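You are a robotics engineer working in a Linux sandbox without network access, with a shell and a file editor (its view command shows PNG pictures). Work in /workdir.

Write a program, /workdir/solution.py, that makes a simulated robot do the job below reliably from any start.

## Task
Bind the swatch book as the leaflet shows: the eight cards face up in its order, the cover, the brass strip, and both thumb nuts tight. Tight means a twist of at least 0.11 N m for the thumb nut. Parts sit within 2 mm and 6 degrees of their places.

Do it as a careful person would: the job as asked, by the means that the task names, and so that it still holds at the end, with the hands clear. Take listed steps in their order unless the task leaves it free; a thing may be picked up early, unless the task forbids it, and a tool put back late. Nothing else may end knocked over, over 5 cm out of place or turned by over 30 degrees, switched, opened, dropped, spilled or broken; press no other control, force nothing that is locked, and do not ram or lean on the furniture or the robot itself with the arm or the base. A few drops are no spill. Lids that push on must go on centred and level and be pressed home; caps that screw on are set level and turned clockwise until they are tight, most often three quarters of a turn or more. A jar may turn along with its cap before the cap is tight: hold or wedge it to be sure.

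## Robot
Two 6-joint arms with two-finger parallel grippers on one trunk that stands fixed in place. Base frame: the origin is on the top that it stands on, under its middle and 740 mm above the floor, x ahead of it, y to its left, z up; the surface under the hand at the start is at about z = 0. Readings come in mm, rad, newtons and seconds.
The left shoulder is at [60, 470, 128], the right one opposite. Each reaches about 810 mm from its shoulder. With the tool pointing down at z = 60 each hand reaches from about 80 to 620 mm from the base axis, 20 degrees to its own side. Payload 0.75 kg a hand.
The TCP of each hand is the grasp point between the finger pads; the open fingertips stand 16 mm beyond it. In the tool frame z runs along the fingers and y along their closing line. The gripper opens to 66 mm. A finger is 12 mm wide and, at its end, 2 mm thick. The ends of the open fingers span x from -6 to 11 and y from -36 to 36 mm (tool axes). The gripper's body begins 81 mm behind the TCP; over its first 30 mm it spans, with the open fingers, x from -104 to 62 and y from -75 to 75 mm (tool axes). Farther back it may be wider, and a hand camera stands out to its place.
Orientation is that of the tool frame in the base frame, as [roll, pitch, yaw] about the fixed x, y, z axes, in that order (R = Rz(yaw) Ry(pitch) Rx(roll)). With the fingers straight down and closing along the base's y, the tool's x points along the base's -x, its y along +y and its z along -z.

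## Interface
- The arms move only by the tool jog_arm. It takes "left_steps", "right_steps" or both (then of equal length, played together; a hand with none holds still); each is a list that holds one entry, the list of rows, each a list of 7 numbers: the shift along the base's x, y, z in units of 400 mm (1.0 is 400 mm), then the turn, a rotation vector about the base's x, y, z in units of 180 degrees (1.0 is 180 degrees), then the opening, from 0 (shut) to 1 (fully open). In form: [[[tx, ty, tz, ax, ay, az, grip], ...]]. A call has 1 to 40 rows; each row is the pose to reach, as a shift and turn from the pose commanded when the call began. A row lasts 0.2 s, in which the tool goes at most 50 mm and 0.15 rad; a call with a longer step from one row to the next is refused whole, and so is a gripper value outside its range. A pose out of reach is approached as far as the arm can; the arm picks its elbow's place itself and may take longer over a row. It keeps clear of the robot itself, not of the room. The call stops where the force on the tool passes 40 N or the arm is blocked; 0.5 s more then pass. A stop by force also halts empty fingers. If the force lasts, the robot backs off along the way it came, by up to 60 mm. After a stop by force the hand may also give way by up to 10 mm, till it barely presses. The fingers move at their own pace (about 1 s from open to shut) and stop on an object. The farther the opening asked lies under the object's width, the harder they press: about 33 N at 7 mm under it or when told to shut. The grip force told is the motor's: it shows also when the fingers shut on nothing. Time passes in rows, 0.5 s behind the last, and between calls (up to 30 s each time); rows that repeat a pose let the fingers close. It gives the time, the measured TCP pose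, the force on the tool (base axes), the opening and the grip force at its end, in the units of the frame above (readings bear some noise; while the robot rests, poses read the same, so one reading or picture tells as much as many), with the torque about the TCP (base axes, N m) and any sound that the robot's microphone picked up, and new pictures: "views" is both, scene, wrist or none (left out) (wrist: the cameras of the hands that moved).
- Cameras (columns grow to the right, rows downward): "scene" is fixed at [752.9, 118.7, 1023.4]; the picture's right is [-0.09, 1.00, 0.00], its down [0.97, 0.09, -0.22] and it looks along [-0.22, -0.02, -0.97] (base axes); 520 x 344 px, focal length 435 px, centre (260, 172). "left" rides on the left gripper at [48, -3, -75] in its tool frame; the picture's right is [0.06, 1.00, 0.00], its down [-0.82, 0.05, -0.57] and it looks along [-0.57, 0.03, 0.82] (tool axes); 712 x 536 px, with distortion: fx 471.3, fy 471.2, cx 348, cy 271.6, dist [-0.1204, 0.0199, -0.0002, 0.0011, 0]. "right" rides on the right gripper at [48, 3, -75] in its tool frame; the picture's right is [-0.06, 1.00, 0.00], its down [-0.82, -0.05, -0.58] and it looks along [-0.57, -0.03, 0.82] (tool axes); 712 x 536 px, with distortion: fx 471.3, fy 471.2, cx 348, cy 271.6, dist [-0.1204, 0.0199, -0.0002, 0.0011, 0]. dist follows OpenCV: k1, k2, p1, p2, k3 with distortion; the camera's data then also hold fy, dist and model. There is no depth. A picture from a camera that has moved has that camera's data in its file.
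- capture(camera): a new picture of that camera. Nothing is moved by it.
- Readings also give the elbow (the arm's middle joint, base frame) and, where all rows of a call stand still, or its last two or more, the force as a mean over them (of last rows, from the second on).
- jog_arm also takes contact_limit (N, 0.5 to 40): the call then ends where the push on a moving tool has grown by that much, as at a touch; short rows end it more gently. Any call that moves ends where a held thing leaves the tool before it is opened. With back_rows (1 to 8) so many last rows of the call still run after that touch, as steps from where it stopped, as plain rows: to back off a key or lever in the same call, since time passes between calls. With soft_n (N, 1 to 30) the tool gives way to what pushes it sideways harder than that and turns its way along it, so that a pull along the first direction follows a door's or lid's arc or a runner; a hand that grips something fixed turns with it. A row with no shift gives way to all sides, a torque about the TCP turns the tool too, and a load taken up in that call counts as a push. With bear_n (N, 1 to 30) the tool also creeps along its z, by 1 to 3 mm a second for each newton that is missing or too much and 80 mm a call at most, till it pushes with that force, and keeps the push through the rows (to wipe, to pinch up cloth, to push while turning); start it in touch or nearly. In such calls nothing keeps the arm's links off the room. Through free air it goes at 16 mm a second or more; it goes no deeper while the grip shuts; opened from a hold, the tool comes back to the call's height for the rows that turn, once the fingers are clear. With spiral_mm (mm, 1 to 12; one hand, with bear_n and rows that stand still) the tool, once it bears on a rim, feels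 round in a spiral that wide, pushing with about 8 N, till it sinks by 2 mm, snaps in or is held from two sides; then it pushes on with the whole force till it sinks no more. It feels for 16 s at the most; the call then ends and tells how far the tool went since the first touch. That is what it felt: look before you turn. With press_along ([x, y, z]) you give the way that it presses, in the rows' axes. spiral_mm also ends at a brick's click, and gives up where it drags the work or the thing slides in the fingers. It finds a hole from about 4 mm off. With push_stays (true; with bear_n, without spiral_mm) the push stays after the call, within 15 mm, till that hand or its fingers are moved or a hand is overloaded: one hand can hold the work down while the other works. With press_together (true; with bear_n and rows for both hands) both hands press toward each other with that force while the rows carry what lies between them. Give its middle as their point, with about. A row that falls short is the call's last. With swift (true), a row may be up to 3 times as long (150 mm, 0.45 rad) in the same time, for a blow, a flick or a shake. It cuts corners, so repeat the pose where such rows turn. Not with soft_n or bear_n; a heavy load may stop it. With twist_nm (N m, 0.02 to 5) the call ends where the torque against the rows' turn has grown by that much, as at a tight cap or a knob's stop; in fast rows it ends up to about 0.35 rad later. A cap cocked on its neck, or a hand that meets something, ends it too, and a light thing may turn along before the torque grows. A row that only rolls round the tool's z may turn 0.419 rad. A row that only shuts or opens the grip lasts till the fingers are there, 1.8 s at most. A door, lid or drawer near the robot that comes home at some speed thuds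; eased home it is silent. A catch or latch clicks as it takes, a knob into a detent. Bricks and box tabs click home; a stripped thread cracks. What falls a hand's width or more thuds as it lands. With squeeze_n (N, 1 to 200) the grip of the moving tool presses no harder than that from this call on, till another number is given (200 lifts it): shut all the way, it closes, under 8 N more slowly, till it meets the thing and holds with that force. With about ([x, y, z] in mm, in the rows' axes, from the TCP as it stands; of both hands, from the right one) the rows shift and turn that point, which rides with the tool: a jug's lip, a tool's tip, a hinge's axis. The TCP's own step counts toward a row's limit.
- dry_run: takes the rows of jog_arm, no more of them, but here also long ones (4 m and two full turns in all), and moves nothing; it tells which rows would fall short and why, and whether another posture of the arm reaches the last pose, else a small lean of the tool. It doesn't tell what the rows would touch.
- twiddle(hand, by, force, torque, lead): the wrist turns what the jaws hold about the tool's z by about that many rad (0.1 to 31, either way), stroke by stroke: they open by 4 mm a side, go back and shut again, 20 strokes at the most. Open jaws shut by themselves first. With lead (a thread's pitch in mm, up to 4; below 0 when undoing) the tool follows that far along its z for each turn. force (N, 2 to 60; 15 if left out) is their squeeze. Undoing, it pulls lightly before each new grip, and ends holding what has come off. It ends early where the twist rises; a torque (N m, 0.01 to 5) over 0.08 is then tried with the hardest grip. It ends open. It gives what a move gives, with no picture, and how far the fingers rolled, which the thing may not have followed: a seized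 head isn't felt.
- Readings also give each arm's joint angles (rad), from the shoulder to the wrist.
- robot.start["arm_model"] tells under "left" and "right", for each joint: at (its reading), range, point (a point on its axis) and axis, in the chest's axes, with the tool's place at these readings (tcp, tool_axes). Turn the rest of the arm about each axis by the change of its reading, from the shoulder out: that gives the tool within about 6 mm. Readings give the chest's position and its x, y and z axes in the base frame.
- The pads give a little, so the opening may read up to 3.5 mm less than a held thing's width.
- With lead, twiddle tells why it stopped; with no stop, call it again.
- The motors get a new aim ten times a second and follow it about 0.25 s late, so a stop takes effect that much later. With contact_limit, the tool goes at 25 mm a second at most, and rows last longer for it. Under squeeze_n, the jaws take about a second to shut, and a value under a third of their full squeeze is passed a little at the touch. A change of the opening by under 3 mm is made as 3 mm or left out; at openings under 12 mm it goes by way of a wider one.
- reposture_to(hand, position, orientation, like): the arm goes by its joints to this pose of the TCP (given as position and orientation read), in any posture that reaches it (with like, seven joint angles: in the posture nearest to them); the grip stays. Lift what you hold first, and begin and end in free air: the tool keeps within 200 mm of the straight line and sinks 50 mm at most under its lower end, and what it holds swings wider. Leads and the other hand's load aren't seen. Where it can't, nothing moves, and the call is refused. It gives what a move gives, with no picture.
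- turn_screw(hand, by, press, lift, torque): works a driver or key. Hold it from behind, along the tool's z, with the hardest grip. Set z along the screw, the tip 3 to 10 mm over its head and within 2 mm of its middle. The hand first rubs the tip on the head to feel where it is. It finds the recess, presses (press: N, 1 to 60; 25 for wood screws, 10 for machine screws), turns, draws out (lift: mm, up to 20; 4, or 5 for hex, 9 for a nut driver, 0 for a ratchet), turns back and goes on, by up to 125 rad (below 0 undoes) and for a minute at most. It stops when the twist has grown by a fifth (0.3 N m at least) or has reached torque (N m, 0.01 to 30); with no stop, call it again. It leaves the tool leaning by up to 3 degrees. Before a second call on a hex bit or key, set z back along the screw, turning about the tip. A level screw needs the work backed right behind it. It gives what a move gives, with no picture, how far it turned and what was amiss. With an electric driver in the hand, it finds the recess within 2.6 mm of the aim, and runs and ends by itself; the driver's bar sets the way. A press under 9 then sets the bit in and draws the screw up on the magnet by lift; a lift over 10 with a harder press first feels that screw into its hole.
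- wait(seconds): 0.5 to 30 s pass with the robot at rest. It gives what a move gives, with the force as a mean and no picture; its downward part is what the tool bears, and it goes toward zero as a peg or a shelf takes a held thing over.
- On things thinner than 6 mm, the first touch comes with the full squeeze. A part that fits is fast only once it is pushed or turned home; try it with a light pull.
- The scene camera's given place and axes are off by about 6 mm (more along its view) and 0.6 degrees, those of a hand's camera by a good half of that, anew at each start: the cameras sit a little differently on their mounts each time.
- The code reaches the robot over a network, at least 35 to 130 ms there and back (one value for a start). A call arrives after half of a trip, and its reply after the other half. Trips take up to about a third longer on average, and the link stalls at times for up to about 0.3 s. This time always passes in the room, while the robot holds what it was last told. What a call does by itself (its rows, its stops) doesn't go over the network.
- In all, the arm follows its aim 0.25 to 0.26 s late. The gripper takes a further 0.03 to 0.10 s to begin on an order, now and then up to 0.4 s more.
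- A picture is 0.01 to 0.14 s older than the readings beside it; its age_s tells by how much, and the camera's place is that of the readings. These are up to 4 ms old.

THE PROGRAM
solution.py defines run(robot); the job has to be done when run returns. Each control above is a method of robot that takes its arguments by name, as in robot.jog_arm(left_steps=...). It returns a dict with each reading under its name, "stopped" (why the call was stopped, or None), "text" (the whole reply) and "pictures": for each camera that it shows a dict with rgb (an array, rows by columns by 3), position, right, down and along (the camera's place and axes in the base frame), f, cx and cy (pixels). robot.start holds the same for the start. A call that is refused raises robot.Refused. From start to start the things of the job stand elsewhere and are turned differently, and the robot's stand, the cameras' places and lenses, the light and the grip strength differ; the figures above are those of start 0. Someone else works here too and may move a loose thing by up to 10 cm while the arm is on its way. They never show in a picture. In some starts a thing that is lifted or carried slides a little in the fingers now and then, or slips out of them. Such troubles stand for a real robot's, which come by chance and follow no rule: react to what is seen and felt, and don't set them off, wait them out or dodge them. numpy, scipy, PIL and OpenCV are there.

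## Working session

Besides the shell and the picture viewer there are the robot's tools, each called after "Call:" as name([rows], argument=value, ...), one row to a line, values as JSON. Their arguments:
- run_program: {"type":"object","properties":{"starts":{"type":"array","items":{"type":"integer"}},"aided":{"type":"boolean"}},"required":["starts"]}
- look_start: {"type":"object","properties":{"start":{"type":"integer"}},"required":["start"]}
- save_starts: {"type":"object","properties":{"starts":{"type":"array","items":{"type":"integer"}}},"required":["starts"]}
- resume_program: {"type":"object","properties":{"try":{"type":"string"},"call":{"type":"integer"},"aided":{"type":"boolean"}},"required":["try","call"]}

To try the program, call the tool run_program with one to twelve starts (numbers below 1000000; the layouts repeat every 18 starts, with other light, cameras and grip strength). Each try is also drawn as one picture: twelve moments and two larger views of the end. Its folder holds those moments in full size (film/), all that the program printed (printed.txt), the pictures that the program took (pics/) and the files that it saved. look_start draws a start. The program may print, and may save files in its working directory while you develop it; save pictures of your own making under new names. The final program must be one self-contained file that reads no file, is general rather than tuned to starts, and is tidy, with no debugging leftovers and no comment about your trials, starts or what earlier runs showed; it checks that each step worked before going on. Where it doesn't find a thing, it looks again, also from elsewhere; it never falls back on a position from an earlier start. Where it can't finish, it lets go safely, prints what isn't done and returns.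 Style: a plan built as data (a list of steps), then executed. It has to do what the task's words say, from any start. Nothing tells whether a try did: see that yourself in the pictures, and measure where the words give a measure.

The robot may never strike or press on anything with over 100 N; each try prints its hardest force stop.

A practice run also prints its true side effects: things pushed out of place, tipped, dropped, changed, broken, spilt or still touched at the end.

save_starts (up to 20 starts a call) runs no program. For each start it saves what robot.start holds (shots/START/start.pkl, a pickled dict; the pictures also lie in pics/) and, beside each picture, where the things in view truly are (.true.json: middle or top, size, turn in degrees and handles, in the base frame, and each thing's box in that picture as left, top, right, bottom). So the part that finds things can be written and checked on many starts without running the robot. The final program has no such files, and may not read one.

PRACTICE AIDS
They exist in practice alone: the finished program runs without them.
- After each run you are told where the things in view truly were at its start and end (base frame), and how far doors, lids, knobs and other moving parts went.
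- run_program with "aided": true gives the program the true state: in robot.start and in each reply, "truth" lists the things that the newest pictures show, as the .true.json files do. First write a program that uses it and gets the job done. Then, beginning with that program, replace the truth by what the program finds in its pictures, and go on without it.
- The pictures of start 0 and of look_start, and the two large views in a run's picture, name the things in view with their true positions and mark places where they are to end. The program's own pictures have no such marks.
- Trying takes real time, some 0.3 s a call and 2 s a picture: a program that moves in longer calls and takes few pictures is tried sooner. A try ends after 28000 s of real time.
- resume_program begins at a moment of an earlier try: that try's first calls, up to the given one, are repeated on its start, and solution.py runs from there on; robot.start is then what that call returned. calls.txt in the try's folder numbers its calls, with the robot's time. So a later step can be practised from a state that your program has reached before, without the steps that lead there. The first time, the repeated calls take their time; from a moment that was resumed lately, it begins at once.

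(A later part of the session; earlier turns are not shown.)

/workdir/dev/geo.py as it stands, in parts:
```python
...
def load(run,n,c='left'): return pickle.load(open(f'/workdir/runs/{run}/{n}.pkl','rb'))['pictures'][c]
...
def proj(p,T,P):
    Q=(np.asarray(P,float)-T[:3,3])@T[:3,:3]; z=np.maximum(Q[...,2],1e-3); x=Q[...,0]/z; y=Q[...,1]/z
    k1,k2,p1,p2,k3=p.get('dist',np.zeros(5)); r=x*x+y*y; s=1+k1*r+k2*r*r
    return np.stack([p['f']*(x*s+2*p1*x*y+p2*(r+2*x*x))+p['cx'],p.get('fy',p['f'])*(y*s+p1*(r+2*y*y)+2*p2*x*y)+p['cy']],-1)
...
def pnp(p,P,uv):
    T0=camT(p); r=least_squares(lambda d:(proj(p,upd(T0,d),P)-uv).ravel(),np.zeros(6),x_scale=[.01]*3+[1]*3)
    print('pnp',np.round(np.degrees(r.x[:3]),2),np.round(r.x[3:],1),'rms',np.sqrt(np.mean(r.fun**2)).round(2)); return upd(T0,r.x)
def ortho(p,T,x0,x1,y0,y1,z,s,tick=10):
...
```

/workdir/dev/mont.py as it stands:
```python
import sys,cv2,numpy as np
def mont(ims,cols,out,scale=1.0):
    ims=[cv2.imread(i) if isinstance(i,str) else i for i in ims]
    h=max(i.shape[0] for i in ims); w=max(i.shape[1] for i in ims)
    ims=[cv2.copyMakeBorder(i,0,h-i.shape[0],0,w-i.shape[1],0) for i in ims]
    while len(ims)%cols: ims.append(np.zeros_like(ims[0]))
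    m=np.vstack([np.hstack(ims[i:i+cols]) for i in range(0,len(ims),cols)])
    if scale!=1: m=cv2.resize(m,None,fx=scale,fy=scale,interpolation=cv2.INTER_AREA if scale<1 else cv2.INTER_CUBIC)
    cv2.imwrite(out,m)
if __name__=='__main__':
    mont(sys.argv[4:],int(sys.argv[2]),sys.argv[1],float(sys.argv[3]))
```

View /workdir/pics/m1.png

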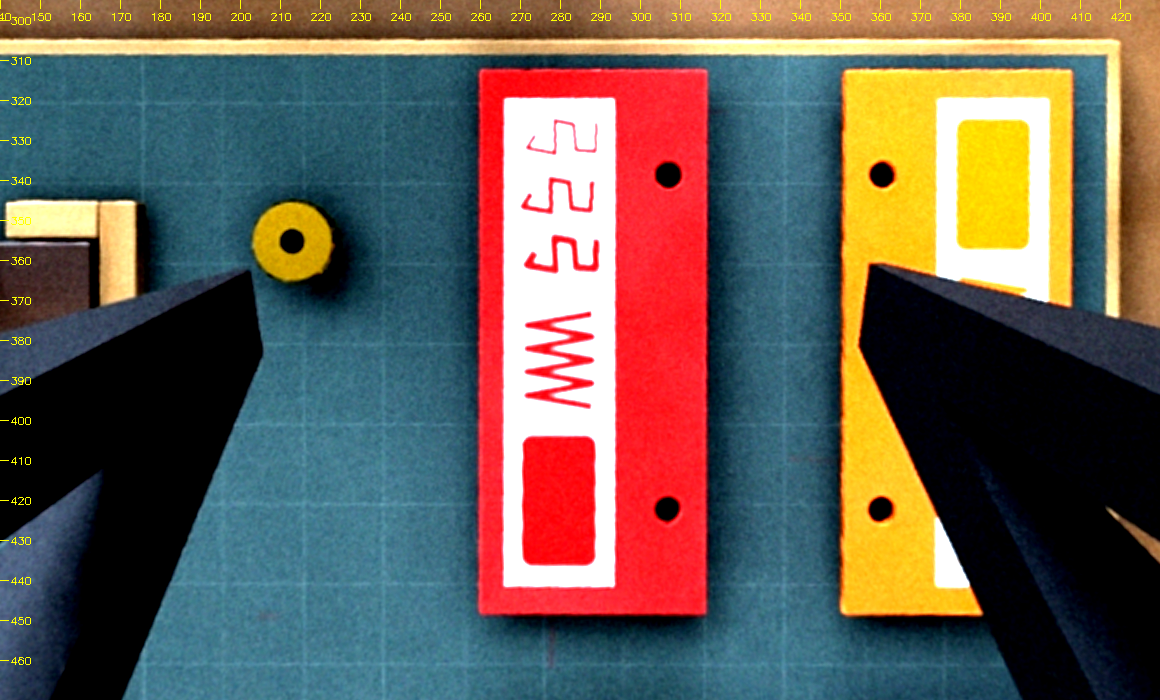

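View /workdir/pics/m2.png

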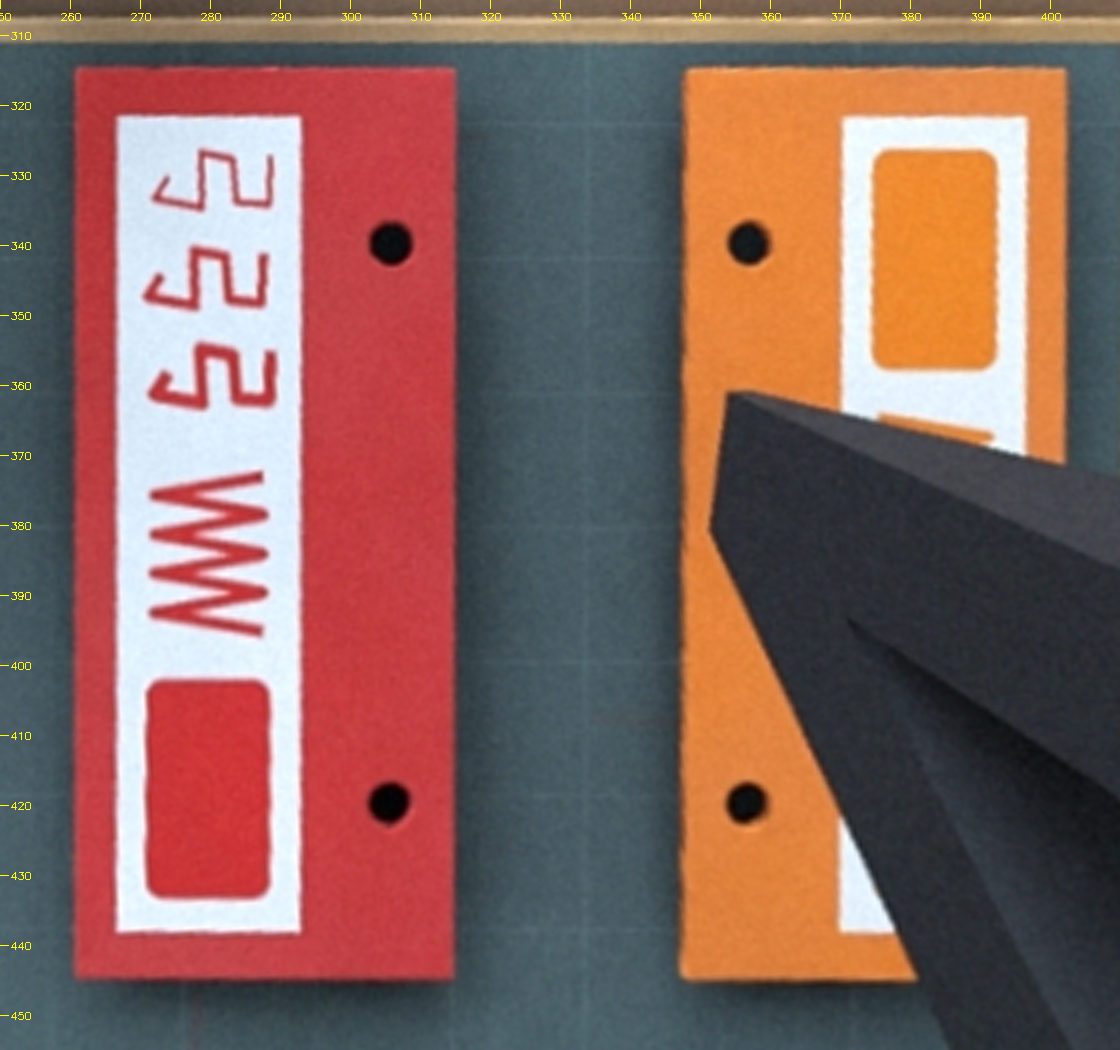

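```bash
cd /workdir; python3 - <<'EOF'
import sys; sys.path.insert(0,'dev')
from geo import *
p=load('003_start0','a6')
print(p['position'])
# back corners, cover corners, strip corners
P=np.array([[356,33,15],[356,167,15],[468,35,21],[468,165,21],[522,165,21],[522,35,21],[576,35,21],[576,165,21],[367,60,15],[367,140,15]])
uv=np.array([[167,569],[610,616],[200,865],[505,889],[474,966],[209,947],[219,1007],[453,1023],[256,609],[518,638]])-[0,536]
T=pnp(p,P,uv)
a=ortho(p,T,335,445,10,190,16,6)
p=load('003_start0','a7')
P=np.array([[468,35,21],[468,165,21],[522,165,21],[477,60,21],[477,140,21],[576,165,21],[560,165,21],[568,60,21],[568,140,21]])
uv=np.array([[802,612],[1231,665],[1183,811],[880,647],[1143,681],[1150,912],[1158,886],[903,865],[1094,892]])-[712,536]
T=pnp(p,P,uv)
b=ortho(p,T,455,595,10,190,21,6)
cv2.imwrite('pics/m1.png',np.vstack([a,b]))
EOF
```

```text
[336.   90.3 156.4]
pnp [-0.78 -1.98 -3.96] [-2.8 -0.5 -6.9] rms 1.34
pnp [-0.74 -1.59 -3.67] [-1.9  1.7 -6.7] rms 0.68
```

View /workdir/pics/m1.png

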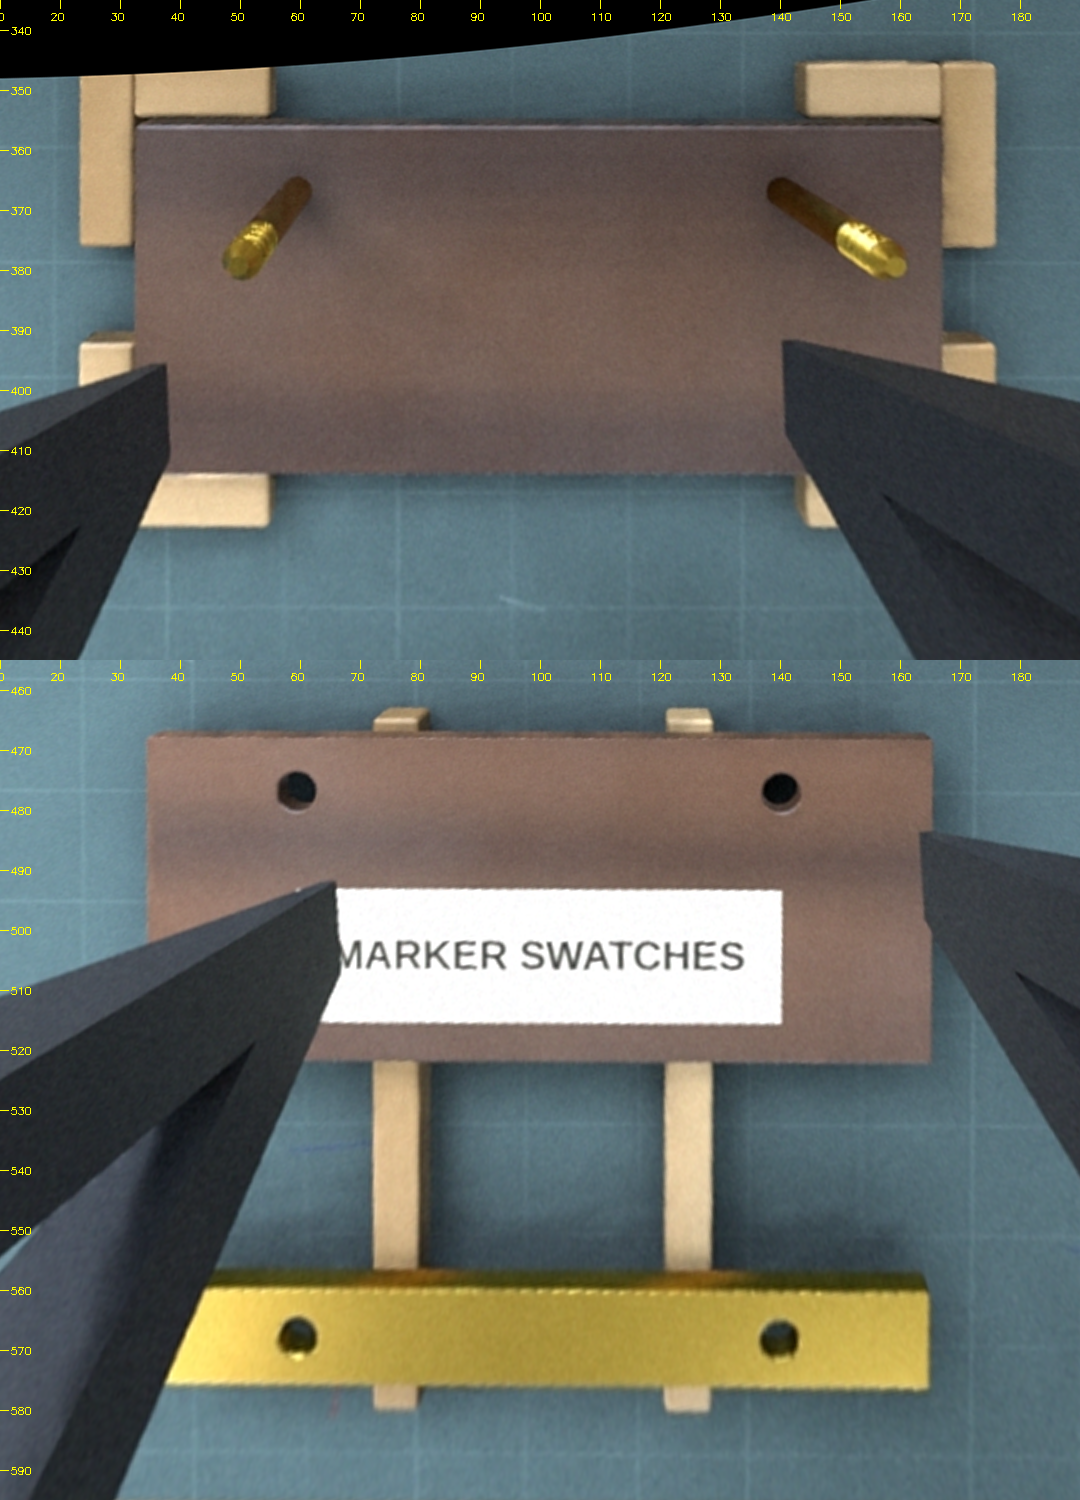

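```bash
cd /workdir; python3 - <<'EOF'
import sys; sys.path.insert(0,'dev')
from geo import *
np.set_printoptions(linewidth=200,suppress=True)
# colours seen by the scene camera over the starts
import json
def med(p,T,P):
    uv=proj(p,T,np.array(P,float)); return np.median([p['rgb'][int(round(v)),int(round(u))] for u,v in uv],0).astype(int)
p=load('004_start0','c7'); im=p['rgb']
for n,(u,v) in dict(red=(400,740),white=(370,640),mat=(250,800),orange=(500,650),green=(380,1010),purple=(465,1040),wood=(128,680),rim=(300,583),table=(300,555),back=(60,690),nut=(203,680)).items():
    print(n,np.median(im[v-536-1:v-536+2,u-1:u+2].reshape(-1,3),0),end='; ')
ims=[]
for i in range(18):
    s=pickle.load(open(f'shots/{i}/start.pkl','rb'))['pictures']
    ims+= [s['right']['rgb'][:,:,::-1],s['left']['rgb'][:,:,::-1]]
mont(ims,6,'pics/m1.png',0.4)
EOF
```

```text
red [193.  62.  64.]; white [229. 235. 247.]; mat [ 77.  99. 107.]; orange [235. 138.  64.]; green [ 49. 148.  91.]; purple [ 97.  63. 183.]; wood [161. 137. 101.]; rim [162. 142. 114.]; table [100.  86.  73.]; back [64. 56. 54.]; nut [138. 118.  46.]; 
```

View /workdir/pics/m1.png

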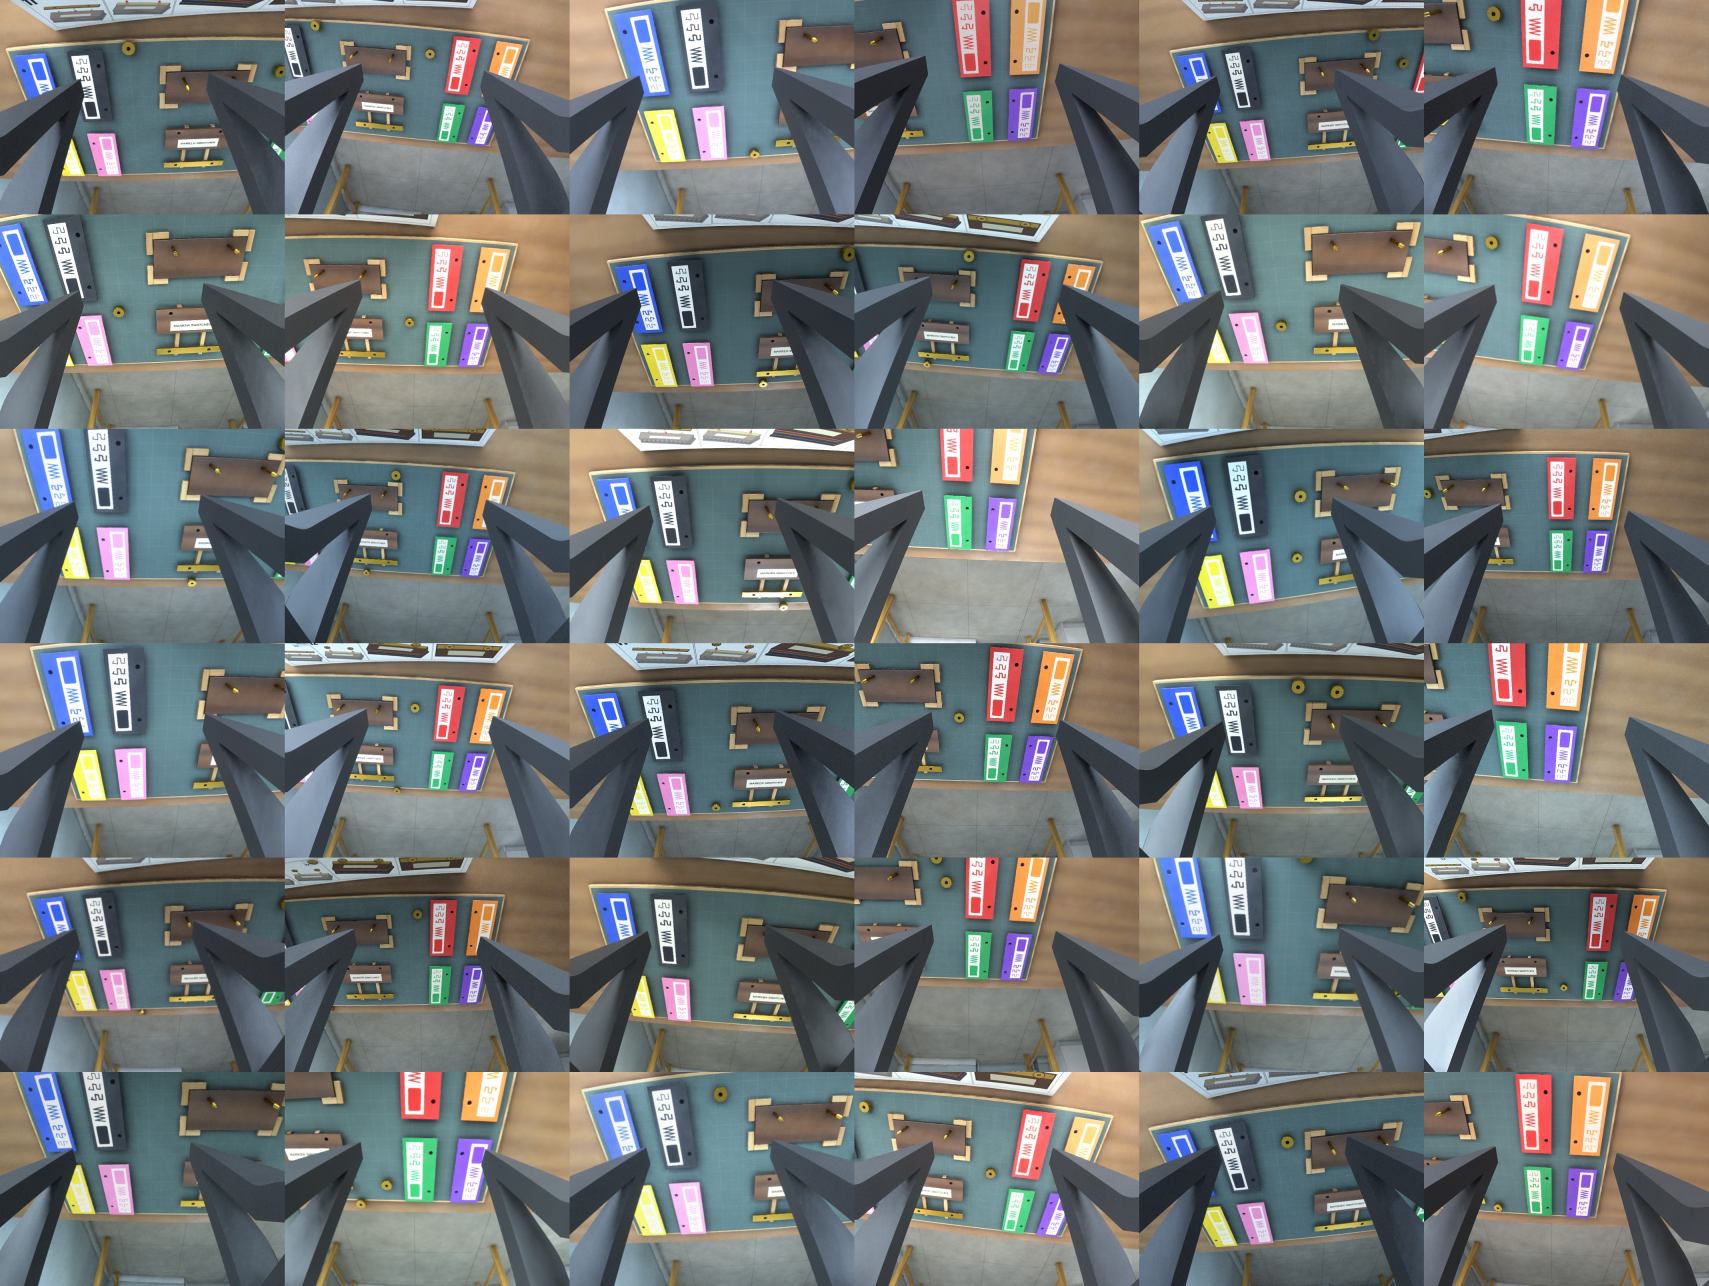

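```bash
cd /workdir; cat > dev/p1_math.py <<'EOF'
import math
from dataclasses import dataclass

import cv2
import numpy as np
from scipy.spatial.transform import Rotation


# ---------------------------------------------------------------------------
# Rigid transforms (4 x 4, millimetres)
# ---------------------------------------------------------------------------

def frame(rotation=None, origin=(0, 0, 0)):
    pose = np.eye(4)
    if rotation is not None:
        pose[:3, :3] = rotation
    pose[:3, 3] = origin
    return pose


def shift(x=0.0, y=0.0, z=0.0):
    return frame(origin=(x, y, z))


def turn(axis, degrees):
    return frame(Rotation.from_euler(axis, degrees, degrees=True).as_matrix())


def twist(step):
    """The pose made of a rotation vector and a shift."""
    return frame(Rotation.from_rotvec(step[:3]).as_matrix(), step[3:])


def untwist(pose):
    return np.concatenate([Rotation.from_matrix(pose[:3, :3]).as_rotvec(), pose[:3, 3]])


def inverse(pose):
    back = pose[:3, :3].T
    return frame(back, -back @ pose[:3, 3])


def carry(pose, points):
    return np.asarray(points, float) @ pose[:3, :3].T + pose[:3, 3]


def gap(pose, goal):
    """Turn and shift from pose to goal, in the axes that both are given in."""
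    spin = Rotation.from_matrix(goal[:3, :3] @ pose[:3, :3].T).as_rotvec()
    return np.concatenate([spin, goal[:3, 3] - pose[:3, 3]])


def displaced(pose, step):
    return frame(Rotation.from_rotvec(step[:3]).as_matrix() @ pose[:3, :3], pose[:3, 3] + step[3:])


def heading(pose):
    return math.degrees(math.atan2(pose[1, 0], pose[0, 0]))


def tilt(pose):
    return math.degrees(math.acos(np.clip(pose[2, 2], -1, 1)))


def spread(degrees, millimetres):
    """Standard deviations of a pose: three angles, then three lengths."""
    return np.concatenate([np.radians(np.broadcast_to(degrees, 3)), np.broadcast_to(millimetres, 3)])


def ramp(value, low, high):
    return np.clip((value - low) / (high - low), 0.0, 1.0)


def norm(vector):
    return float(np.linalg.norm(vector))
EOF
cat > dev/p2_vision.py <<'EOF'


# ---------------------------------------------------------------------------
# Pictures, and fitting edge models to them
# ---------------------------------------------------------------------------

class View:
    """One picture with its lens and the camera pose that the robot reports."""

    def __init__(self, picture):
        self.rgb = cv2.GaussianBlur(np.asarray(picture["rgb"], np.float32), (0, 0), 0.6)
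        self.size = np.array(self.rgb.shape[1::-1])
        self.focal = np.array([picture["f"], picture.get("fy", picture["f"])], float)
        self.centre = np.array([picture["cx"], picture["cy"]], float) - 0.5
        self.distortion = np.asarray(picture.get("dist", np.zeros(5)), float)
        axes = np.column_stack([picture["right"], picture["down"], picture["along"]])
        self.reported = frame(Rotation.from_matrix(axes).as_matrix(), picture["position"])
        self.blocked = np.zeros(self.rgb.shape[:2], np.uint8)
        self.pose = self.reported

    def project(self, points):
        """Pixels of points given in the camera's frame."""
        depth = np.maximum(points[..., 2], 1.0)
        x, y = np.clip(points[..., 0] / depth, -3, 3), np.clip(points[..., 1] / depth, -3, 3)
        k1, k2, p1, p2, k3 = self.distortion
        r2 = x * x + y * y
        radial = 1 + r2 * (k1 + r2 * (k2 + r2 * k3))
        u = x * radial + 2 * p1 * x * y + p2 * (r2 + 2 * x * x)
        v = y * radial + p1 * (r2 + 2 * y * y) + 2 * p2 * x * y
        return np.stack([u, v], -1) * self.focal + self.centre

    def pixels(self, points):
        """Pixels of points given in the frame that the camera's pose is given in."""
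        return self.project(carry(inverse(self.pose), points))

    def colours(self, pixels):
        flat = pixels.reshape(len(pixels), -1, 2).astype(np.float32)
        found = cv2.remap(self.rgb, flat[..., 0], flat[..., 1], cv2.INTER_LINEAR, borderMode=cv2.BORDER_REPLICATE)
        return found.reshape(*pixels.shape[:-1], 3)

    def shows(self, pixels, border=5):
        inside = np.all((pixels >= border) & (pixels <= self.size - 1 - border), -1)
        index = np.clip(np.rint(pixels), 0, self.size - 1).astype(int)
        return inside & (self.blocked[index[..., 1], index[..., 0]] == 0)


@dataclass
class Edges:
    """Short pieces of edge: where they are, and what colour step is expected across them."""
    point: np.ndarray
    half: np.ndarray        # half of the piece, along the edge
    out: np.ndarray         # across the edge, from the inner colour to the outer
    contrast: np.ndarray    # log of inner over outer colour
    kind: np.ndarray
    depth: np.ndarray       # height of the side face under the edge

    def __add__(self, other):
        return Edges(*(np.concatenate(pair) for pair in zip(vars(self).values(), vars(other).values())))

    def __getitem__(self, chosen):
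        return Edges(*(field[chosen] for field in vars(self).values()))

    def __len__(self):
        return len(self.point)

    def at(self, pose):
        axes = pose[:3, :3].T
        return Edges(carry(pose, self.point), self.half @ axes, self.out @ axes, self.contrast, self.kind, self.depth)


# A step between known colours; a rim that shows against anything; a thin bright line;
# the rim of a block, of use only where its side is hidden; the rim of a hole.
STEP, RIM, LINE, BLOCK, HOLE = range(5)


def contrast_of(inner, outer):
    return np.log(np.asarray(inner, float) + 10) - np.log(np.asarray(outer, float) + 10)


def path(corners, contrast=(0, 0, 0), kind=STEP, depth=0.0, piece=6.0, margin=1.0, up=(0, 0, 1)):
    """Edges along a polyline that has the inner colour on its left, seen from above."""
    corners = np.asarray(corners, float)
    points, halves, outs = [], [], []
    for start, end in zip(corners, corners[1:]):
        length = norm(end - start)
        along = (end - start) / length
        count = max(1, round((length - 2 * margin) / piece))
        size = (length - 2 * margin) / count
        points += [start + along * (margin + size * (i + 0.5)) for i in range(count)]
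        halves += [along * size * 0.45] * count
        outs += [np.cross(along, up)] * count
    count = len(points)
    return Edges(np.array(points), np.array(halves), np.array(outs), np.tile(np.asarray(contrast, float), (count, 1)),
                 np.full(count, kind), np.full(count, float(depth)))


def rectangle(xs, ys, z, contrast, **style):
    (x0, x1), (y0, y1) = sorted(xs), sorted(ys)
    return path([(x0, y0, z), (x1, y0, z), (x1, y1, z), (x0, y1, z), (x0, y0, z)], contrast, **style)


def circle(x, y, z, radius, contrast, count=12, **style):
    angles = np.linspace(0, 2 * math.pi, count + 1)
    reach = radius / math.cos(math.pi / count) ** 0.67
    corners = np.column_stack([x + reach * np.cos(angles), y + reach * np.sin(angles), np.full(count + 1, z)])
    return path(corners, contrast, piece=99.0, margin=0.0, **style)


def behind_boxes(points, eye, boxes):
    """Which points are hidden from the eye by boxes, each given as (pose of its middle, half sizes)."""
    hidden = np.zeros(len(points), bool)
    for pose, half in boxes:
        back = inverse(pose)
        start = carry(back, eye)
        ray = carry(back, points) - start
        ray[np.abs(ray) < 1e-9] = 1e-9
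        first, second = (-np.asarray(half) - start) / ray, (np.asarray(half) - start) / ray
        enter, leave = np.minimum(first, second).max(1), np.maximum(first, second).min(1)
        hidden |= (enter < leave) & (leave > 0) & ((1 - enter) * np.linalg.norm(ray, axis=1) > 1.5)
    return hidden


def visible_edges(view, edges, pose, boxes):
    """The pieces that the camera sees when the model has this pose in the camera's frame."""
    eye = inverse(pose)[:3, 3]
    facing = np.sum(edges.out * (eye - edges.point), 1) > 0
    edges = edges[~(facing & (edges.kind == BLOCK)) & ~(~facing & (edges.kind == HOLE))]
    facing = np.sum(edges.out * (eye - edges.point), 1) > 0
    edges.point = edges.point - np.outer(edges.depth * facing, (0, 0, 1))
    seen = np.ones(len(edges), bool)
    for end in (edges.point - edges.half, edges.point + edges.half):
        local = carry(pose, end)
        seen &= (local[:, 2] > 15) & view.shows(view.project(local))
        seen &= ~behind_boxes(end, eye, boxes)
    return edges[seen]


def edge_evidence(view, edges, pose, reach):
    """Searches across each piece. Gives its pixel, its normal, and per pixel of offset a score and a fine offset."""
    pixel = view.project(carry(pose, edges.point))
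    along = view.project(carry(pose, edges.point + edges.half)) - pixel
    normal = np.column_stack([along[:, 1], -along[:, 0]])
    normal /= np.maximum(np.linalg.norm(normal, axis=1, keepdims=True), 1e-9)
    outward = view.project(carry(pose, edges.point + edges.out)) - pixel
    normal *= np.where(np.sum(normal * outward, 1) < 0, -1, 1)[:, None]

    pad = 6
    offsets = np.arange(-reach - pad, reach + pad + 1)
    across = pixel[:, None] + offsets[None, :, None] * normal[:, None]
    profile = view.colours(across[:, :, None] + np.linspace(-1, 1, 7)[:, None] * along[:, None, None]).mean(2)

    def near(by):
        return profile[:, pad - 1 + by:profile.shape[1] - pad + 1 + by]

    inner, outer = (near(-2) + near(-3)) / 2, (near(2) + near(3)) / 2
    step = np.log(inner + 10) - np.log(outer + 10)
    step -= 0.4 * step.mean(2, keepdims=True)
    wanted = edges.contrast - 0.4 * edges.contrast.mean(1, keepdims=True)
    size, wanted_size = np.linalg.norm(step, axis=2), np.linalg.norm(wanted, axis=1)[:, None]
    likeness = np.sum(step * wanted[:, None], 2) / np.maximum(size * wanted_size, 1e-6)
    score = ramp(likeness, 0.45, 0.8) * ramp(size, 0.05, np.clip(0.3 * wanted_size, 0.12, 0.3))
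    score = np.where((edges.kind == RIM)[:, None], np.maximum(score, 0.5 * ramp(size, 0.08, 0.3)), score)
    strength = np.linalg.norm(near(-1) - near(1), axis=2)

    lines = edges.kind == LINE
    if lines.any():
        left, right = (near(-4) + near(-5))[lines] / 2, (near(4) + near(5))[lines] / 2
        level = (left + right).mean(2) / 2 + 10
        ridge = ((near(-1) + 2 * near(0) + near(1))[lines].mean(2) / 4 + 10) / level - 1
        even = np.abs(left - right).max(2) / level
        teal = np.log((left + right)[..., 1] + 20) - np.log((left + right)[..., 0] + 20)
        score[lines] = (0.6 * ramp(ridge - even / 3, 0.008, 0.028) * ramp(ridge, 0.25, 0.15)
                        * ramp(even, 0.16, 0.08) * ramp(teal, 0.05, 0.11))
        strength[lines] = ridge

    before, middle, after = strength[:, :-2], strength[:, 1:-1], strength[:, 2:]
    peak = (middle > before) & (middle >= after)
    fine = np.clip(0.5 * (before - after) / np.minimum(before - 2 * middle + after, -1e-9), -0.5, 0.5)
    score = score[:, 1:-1] * peak * view.shows(across[:, pad:-pad], 3)
    return pixel, normal, score, offsets[pad:-pad] + fine


def sensitivity(view, points, normal, pose, pivot):
    """Pixels that each piece moves across itself per unit of turn and shift in the pivot's frame."""
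    local = carry(inverse(pivot) @ pose, points)
    base = view.project(carry(pivot, local))
    units = [1e-4] * 3 + [1e-2] * 3
    moved = [view.project(carry(pivot @ twist(np.eye(6)[i] * units[i]), local)) for i in range(6)]
    return np.column_stack([np.sum((moved[i] - base) * normal, 1) / units[i] for i in range(6)])


def best_step(score, slopes, sigma, reach, offset):
    """The small motion that lays most pieces on edges: a random search that narrows."""
    chance = np.random.default_rng(1)
    rows = np.arange(len(score))[None] * (score.shape[1] + 2)
    pixels = np.sqrt(np.mean((slopes * sigma) ** 2, 0))
    blur = max(2.0, reach / 9)
    steps = chance.normal(size=(4000, 6)) * sigma * chance.uniform(0.2, 1.3, (4000, 1))
    while True:
        kernel = np.exp(-0.5 * (np.arange(-round(2.5 * blur), round(2.5 * blur) + 1) / blur) ** 2)
        wide = cv2.filter2D(score.astype(np.float32), -1, kernel[None].astype(np.float32), borderType=cv2.BORDER_CONSTANT)
        wide = np.minimum(wide, score.max(1, keepdims=True))
        wide = np.pad(wide - wide.mean(1, keepdims=True), ((0, 0), (1, 1))).astype(np.float32).ravel()
        index = np.clip(np.rint(steps @ slopes.T) + reach + 1, 0, 2 * reach + 2).astype(np.int32)
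        merit = wide[index + rows].sum(1) - 0.3 * np.sum(((steps + offset) / sigma) ** 2, 1)
        best = steps[np.argsort(-merit)[:60]]
        if blur < 1.6:
            return best[0]
        scatter = np.minimum(0.5 * sigma, 0.7 * blur / np.maximum(pixels, 1e-9) * sigma)
        information = slopes.T @ slopes / len(slopes) / (0.6 * blur) ** 2 + np.diag(1 / (0.4 * sigma) ** 2)
        loose = chance.normal(size=(720, 6)) @ np.linalg.inv(np.linalg.cholesky(information))
        tight = chance.normal(size=(720, 6)) * scatter
        steps = np.concatenate([best, np.tile(best, (12, 1)) + loose, np.tile(best, (12, 1)) + tight])
        blur *= 0.75


@dataclass
class Fit:
    pose: np.ndarray        # of the model, in the camera's frame
    covariance: np.ndarray  # of turn and shift in the pivot's frame
    found: float            # pieces that lie on an edge
    share: float            # their share of the pieces in view
    edges: Edges = None
    weight: np.ndarray = None


def fit_edges(view, edges, guess, pivot, sigma, boxes=(), reach=40):
    """Lays a model on the picture. The guess is off by about sigma, in the pivot's frame (both in the camera's)."""
    pose, covariance = guess, np.diag(sigma ** 2)
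    searches = [size for size in (reach, reach // 2) if size > 8]
    for size in searches + [6, 4, 3, 3]:
        seen = visible_edges(view, edges, pose, boxes)
        if len(seen) < 6:
            return Fit(guess, np.diag(sigma ** 2), 0.0, 0.0)
        _, normal, score, offsets = edge_evidence(view, seen, pose, size)
        slopes = sensitivity(view, seen.point, normal, pose, pivot)
        moved = untwist(inverse(pivot) @ pose @ inverse(guess) @ pivot)
        if size in searches:
            step = best_step(score, slopes, sigma, size, moved)
        else:
            choice = np.argmax(score * np.exp(-0.5 * (offsets / (0.6 * size)) ** 2), 1)
            rows = np.arange(len(seen))
            miss, trust = offsets[rows, choice], score[rows, choice]
            step = np.zeros(6)
            for limit in (1.2 * size, 0.8 * size, 0.6 * size):
                weight = trust * np.clip(1 - ((miss - slopes @ step) / limit) ** 2, 0, 1) ** 2
                covariance = np.linalg.inv((slopes.T * weight) @ slopes + np.diag(1 / sigma ** 2))
                step = covariance @ ((slopes.T * weight) @ miss - moved / sigma ** 2)
        pose = pivot @ twist(step) @ inverse(pivot) @ pose
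    found = float(np.sum(weight > 0.15))
    return Fit(pose, covariance, found, found / len(seen), seen, weight)
EOF
cat > dev/p3_model.py <<'EOF'


# ---------------------------------------------------------------------------
# The kit. The board's frame lies on the table under its middle, x across it
# from the jig to the rails. A plate's frame lies in the middle of its face,
# x along it and y toward its holes.
# ---------------------------------------------------------------------------

G = dict(mat=9.0, rimx=152.0, rimy=317.0, rimz=8.5, gx0=-140.2, gxp=20.27, gy0=-4.4, gyp=20.03,
         jz=15.0, jx=38.5, jy=76.5, jxi=8.5, jyi=44.0, jxs=29.5, jys=67.5, backz=17.0,
         railx0=3.0, railx1=122.0, raily0=21.0, raily1=29.0, railz=17.0,
         cl=65.0, cw=27.0, ct=2.4, lx=58.3, ly0=-21.0, ly1=5.2, sx0=22.0, sx1=53.2, sy0=-16.8, sy1=0.8,
         hy=18.0, hx=40.0, hr=3.2, cx=80.0, cy0=187.5, cy1=274.5, covlx=40.0, covly0=-20.5, covly1=2.0,
         covx=35.0, stx=108.0)

MAT, WOOD, WHITE, DARK, BROWN, BRASS = (77, 99, 107), (175, 148, 112), (230, 235, 245), (25, 30, 32), (110, 85, 75), (165, 140, 55)
CARD_COLOURS = {"black": (45, 48, 58), "purple": (100, 65, 190), "blue": (45, 90, 205), "green": (50, 155, 92),
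                "yellow": (235, 215, 65), "orange": (235, 138, 64), "red": (200, 62, 66), "pink": (235, 135, 195)}


def fixture_model(g=G):
    wood = contrast_of(WOOD, MAT)
    edges = rectangle((-g['rimx'], g['rimx']), (-g['rimy'], g['rimy']), g['rimz'], -wood, piece=10.0)
    for i in range(-1, 15):
        x = g['gx0'] + g['gxp'] * i
        if abs(x) < 148:
            edges += path([(x, -312, g['mat']), (x, 312, g['mat'])], kind=LINE, piece=12.0)
    for i in range(-16, 17):
        y = g['gy0'] + g['gyp'] * i
        if abs(y) < 313:
            edges += path([(-147, y, g['mat']), (147, y, g['mat'])], kind=LINE, piece=12.0)
    boxes = []
    for sx in (-1, 1):
        for sy in (-1, 1):
            corners = [(g['jxs'], g['jyi']), (g['jx'], g['jyi']), (g['jx'], g['jy']), (g['jxi'], g['jy']), (g['jxi'], g['jys'])]
            corners = [(-75 + sx * x, sy * y, g['jz']) for x, y in corners][::sx * sy]
            edges += path(corners, wood, kind=BLOCK, piece=4.0, margin=1.5)
            boxes += [(shift(-75 + sx * 34, sy * 60, 12), (5, 17, 3)), (shift(-75 + sx * 23.5, sy * 72, 12), (15.5, 5, 3))]
    for sy in (-1, 1):
        edges += rectangle((g['railx0'], g['railx1']), (sy * g['raily0'], sy * g['raily1']), g['railz'], wood, kind=BLOCK, piece=5.0, margin=1.5)
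        boxes.append((shift(62.5, sy * 25, 13), (60, 4.5, 4)))
    boxes.append((shift(-75, 0, 13), (29.5, 67.5, 4)))
    return edges, boxes


def plate_model(name, g=G):
    colour = CARD_COLOURS.get(name, BROWN if name == "cover" else BRASS)
    half_width, thickness = (8.0 if name == "strip" else g['cw']), (g['ct'] if name in CARD_COLOURS else 4.0)
    edges = rectangle((-g['cl'], g['cl']), (-half_width, half_width), 0, contrast_of(colour, MAT), kind=RIM, depth=thickness, piece=5.0)
    print_contrast = contrast_of(WHITE, colour)
    if name == "cover":
        edges += rectangle((-g['covlx'], g['covlx']), (g['covly0'], g['covly1']), 0, print_contrast, piece=4.0)
    elif name != "strip":
        edges += rectangle((-g['lx'], g['lx']), (g['ly0'], g['ly1']), 0, print_contrast, piece=4.0)
        edges += rectangle((g['sx0'], g['sx1']), (g['sy0'], g['sy1']), 0, -print_contrast, piece=4.0, margin=3.0)
    if name != "black":
        for x in (-g['hx'], g['hx']):
            edges += circle(x, 0 if name == "strip" else g['hy'], 0, g['hr'], contrast_of(DARK, colour), kind=HOLE)
    return edges, (65, half_width, thickness / 2)
EOF
cat > dev/lib.py <<'EOF'
import sys,pickle,json,time,glob,os
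sys.path.insert(0,'/workdir/dev')
for f in ['p1_math','p2_vision','p3_model']: exec(open(f'/workdir/dev/{f}.py').read())
from mont import mont
np.set_printoptions(linewidth=200,suppress=True,precision=2)
def layout(g=G):
    c,a,b=g['cx'],g['cy0'],g['cy1']; z=17+g['ct']
    d={'black':(-c,-a,z,0),'purple':(c,b,z,180),'blue':(-c,-b,z,180),'green':(c,a,z,0),'yellow':(c,-b,z,180),'orange':(-c,b,z,180),'red':(-c,a,z,0),'pink':(c,-a,z,180),'cover':(g['covx'],0,21,90),'strip':(g['stx'],0,21,90)}
    return {k:shift(*v[:3])@turn('z',v[3]) for k,v in d.items()}
def whole(g=G):
    e,b=fixture_model(g)
    for k,T in layout(g).items():
        pe,h=plate_model(k,g); e+=pe.at(T); b.append((T@shift(z=-h[2]),h))
    return e,b
def draw(view,fit,im=None,s=1):
    if im is None: im=cv2.resize(view.rgb[:,:,::-1].astype(np.uint8),None,fx=s,fy=s,interpolation=cv2.INTER_CUBIC)
    if fit.edges is None: return im
    a=view.project(carry(fit.pose,fit.edges.point-fit.edges.half*.6)); b=view.project(carry(fit.pose,fit.edges.point+fit.edges.half*.6))
    for p,q,w in zip(a,b,fit.weight):
        cv2.line(im,tuple((((p+.5)*s-.5)*16).astype(int)),tuple((((q+.5)*s-.5)*16).astype(int)),(0,255,0) if w>.15 else (0,0,255),1,cv2.LINE_AA,4)
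    return im
def deg(d): return np.concatenate([np.degrees(d[:3]),d[3:]])
EOF
python3 - <<'EOF'
import sys; sys.path.insert(0,'dev')
from lib import *
E,B=whole(); print(len(E))
ims=[]
for i in range(18):
    s=pickle.load(open(f'shots/{i}/start.pkl','rb'))['pictures']
    t=json.load(open(f'shots/{i}/pics/000_scene.true.json'))['things'][-1]['centre']
    for c in ('right','left','scene'):
        v=View(s[c]); g=inverse(v.reported)@shift(t[0],t[1],0); t0=time.time()
        f=fit_edges(v,E,g,np.eye(4),spread(3,6) if c!='scene' else spread(.6,6),B,70 if c!='scene' else 20)
        print(i,c[0],deg(untwist(g@inverse(f.pose))),int(f.found),round(f.share,2),round(time.time()-t0,1),end=' | ' if c!='scene' else '\n')
        if i in (0,5) and c!='scene': ims.append(draw(v,f))
mont(ims,2,'pics/m1.png')
EOF
```

```text
3554
0 r [ 0.4   1.11  0.11 -4.83 -2.99  1.73] 802 0.45 0.7 | 0 l [-0.99 -2.39 -3.42 -1.97 -3.82 -5.52] 1072 0.51 0.7 | 0 s [-0.12  0.53 -0.23 -7.96  9.66 15.75] 1726 0.67 0.5
1 r [ 1.73 -1.67  2.02 -3.45  5.18  5.92] 730 0.53 0.5 | 1 l [ 0.02 -0.04  5.47  5.24  7.06  8.74] 851 0.64 0.5 | 1 s [ 1.02  0.17 -0.36 -4.98  5.98 -3.71] 1480 0.57 0.6
2 r [ 1.1  -0.44  2.82 -0.34  1.04 -7.9 ] 962 0.5 0.6 | 2 l [ 1.31 -2.41 -2.05  4.74 -0.32 -1.52] 734 0.65 0.4 | 2 s [ 0.1  -0.28  0.09 10.78  8.69 -7.7 ] 1730 0.67 0.6
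3 r [-2.22 -0.05  0.94  4.18 -7.65 -3.86] 772 0.47 0.6 | 3 l [ 1.87  0.24  0.77  4.88  3.87 -0.23] 993 0.59 0.6 | 3 s [ 0.53 -0.25  0.33 -3.58  5.98 15.71] 1705 0.66 0.6
4 r [ 1.73 -1.54  1.   -1.75  2.45  8.  ] 897 0.56 0.6 | 4 l [ 1.15 -1.76 -1.89 -2.31 -2.22  1.82] 1033 0.54 0.6 | 4 s [ 0.41 -0.52 -0.04  1.98  4.23 -7.63] 1496 0.58 0.5
5 r [-2.38 -5.23  0.4   6.21 -3.37  2.59] 749 0.51 0.6 | 5 l [-0.17  3.31 -5.69 -4.39 -3.98  2.67] 808 0.61 0.5 | 5 s [ 0.2  -0.47  0.11  0.52  4.48  5.31] 1595 0.62 0.6
6 r [-1.51  2.11 -2.16  2.44 -2.7  -0.42] 714 0.48 0.6 | 6 l [ 1.48 -1.38 -1.26  0.2   2.81 -9.99] 1112 0.54 0.7 | 6 s [ 0.37 -0.17 -0.21  7.44 14.47 11.66] 1512 0.59 0.5
7 r [ 0.83 -0.59 -1.73 -7.33  2.64  4.24] 834 0.49 0.6 | 7 l [-1.52  1.51 -0.17 -0.98 -0.48  6.5 ] 718 0.66 0.5 | 7 s [ 1.1   0.59 -0.46 -0.53  6.41  2.06] 1671 0.65 0.6
8 r [  6.56   7.07   4.75 -10.21   6.85 -15.16] 803 0.46 0.6 | 8 l [ 1.02 -1.91  1.97  1.65 -4.83 -0.7 ] 992 0.58 0.6 | 8 s [ 0.42 -0.58  0.54  4.84  9.2  -3.47] 1511 0.58 0.6
9 r [-0.5   2.09  0.13 -0.7  -3.96 -3.04] 759 0.52 0.5 | 9 l [ 0.49 -0.2  -0.44 -4.33 -1.58  1.2 ] 1101 0.57 0.7 | 9 s [ 0.68  0.65 -0.94 -8.61  9.62 -4.42] 1453 0.57 0.5
10 r [-0.94  2.56 -0.34 -1.54 -5.42 -0.7 ] 861 0.47 0.7 | 10 l [-0.66  1.57  0.53 -1.53 -0.27  3.93] 953 0.64 0.6 | 10 s [ 0.01 -0.3   0.09  9.16 -1.91 28.84] 1602 0.62 0.5
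11 r [-2.47  1.59 -1.66  2.3  -6.16 -6.  ] 849 0.47 0.6 | 11 l [-0.07 -0.45 -1.6   0.4  -2.    8.38] 697 0.69 0.4 | 11 s [ 0.53 -0.59 -0.19  3.84 -1.65  4.98] 1568 0.6 0.6
12 r [-2.57 -1.07  0.57  9.01 -4.05 -3.79] 900 0.5 0.6 | 12 l [ 1.35 -1.03  3.21  9.27 -0.66  1.32] 1067 0.56 0.7 | 12 s [0.74 0.5  0.41 0.5  3.36 6.43] 1608 0.63 0.5
13 r [-2.82  0.5  -5.84  1.56 -5.15  0.2 ] 821 0.46 0.6 | 13 l [-4.17  3.29  0.27 -8.05 -4.47  0.51] 836 0.64 0.6 | 13 s [-0.22 -0.32 -0.37  7.53 -3.2  -5.  ] 1548 0.6 0.6
14 r [-2.62  1.29 -3.77  2.9  -7.15 -3.64] 691 0.46 0.5 | 14 l [ 0.19 -3.3   1.61  2.45 -2.33 -7.53] 1115 0.52 0.7 | 14 s [ 0.06  0.6  -0.04 -6.07  5.62  1.8 ] 1499 0.59 0.6
15 r [ -4.58  -2.65  -1.3   13.06 -10.75  -4.71] 725 0.51 0.5 | 15 l [-1.61 -1.75  1.3   0.95 -4.99 -1.42] 650 0.61 0.4 | 15 s [-0.54 -0.49 -0.31  7.03 -1.32 12.8 ] 1467 0.57 0.5
16 r [ 1.54 -0.95  1.97 -1.3   2.1  -0.46] 733 0.48 0.6 | 16 l [ 1.03 -1.98 -4.4  -1.21 -4.45 -8.97] 962 0.53 0.6 | 16 s [ 0.19 -0.47  0.21  2.7   2.6  -8.91] 1426 0.55 0.6
17 r [ -2.16  -0.73   4.78   8.63 -11.04   1.15] 855 0.5 0.6 | 17 l [-1.16 -3.24 -0.4   5.33 -6.95 -5.26] 889 0.64 0.5 | 17 s [0.74 1.11 0.24 3.16 9.21 6.3 ] 1702 0.66 0.5
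```

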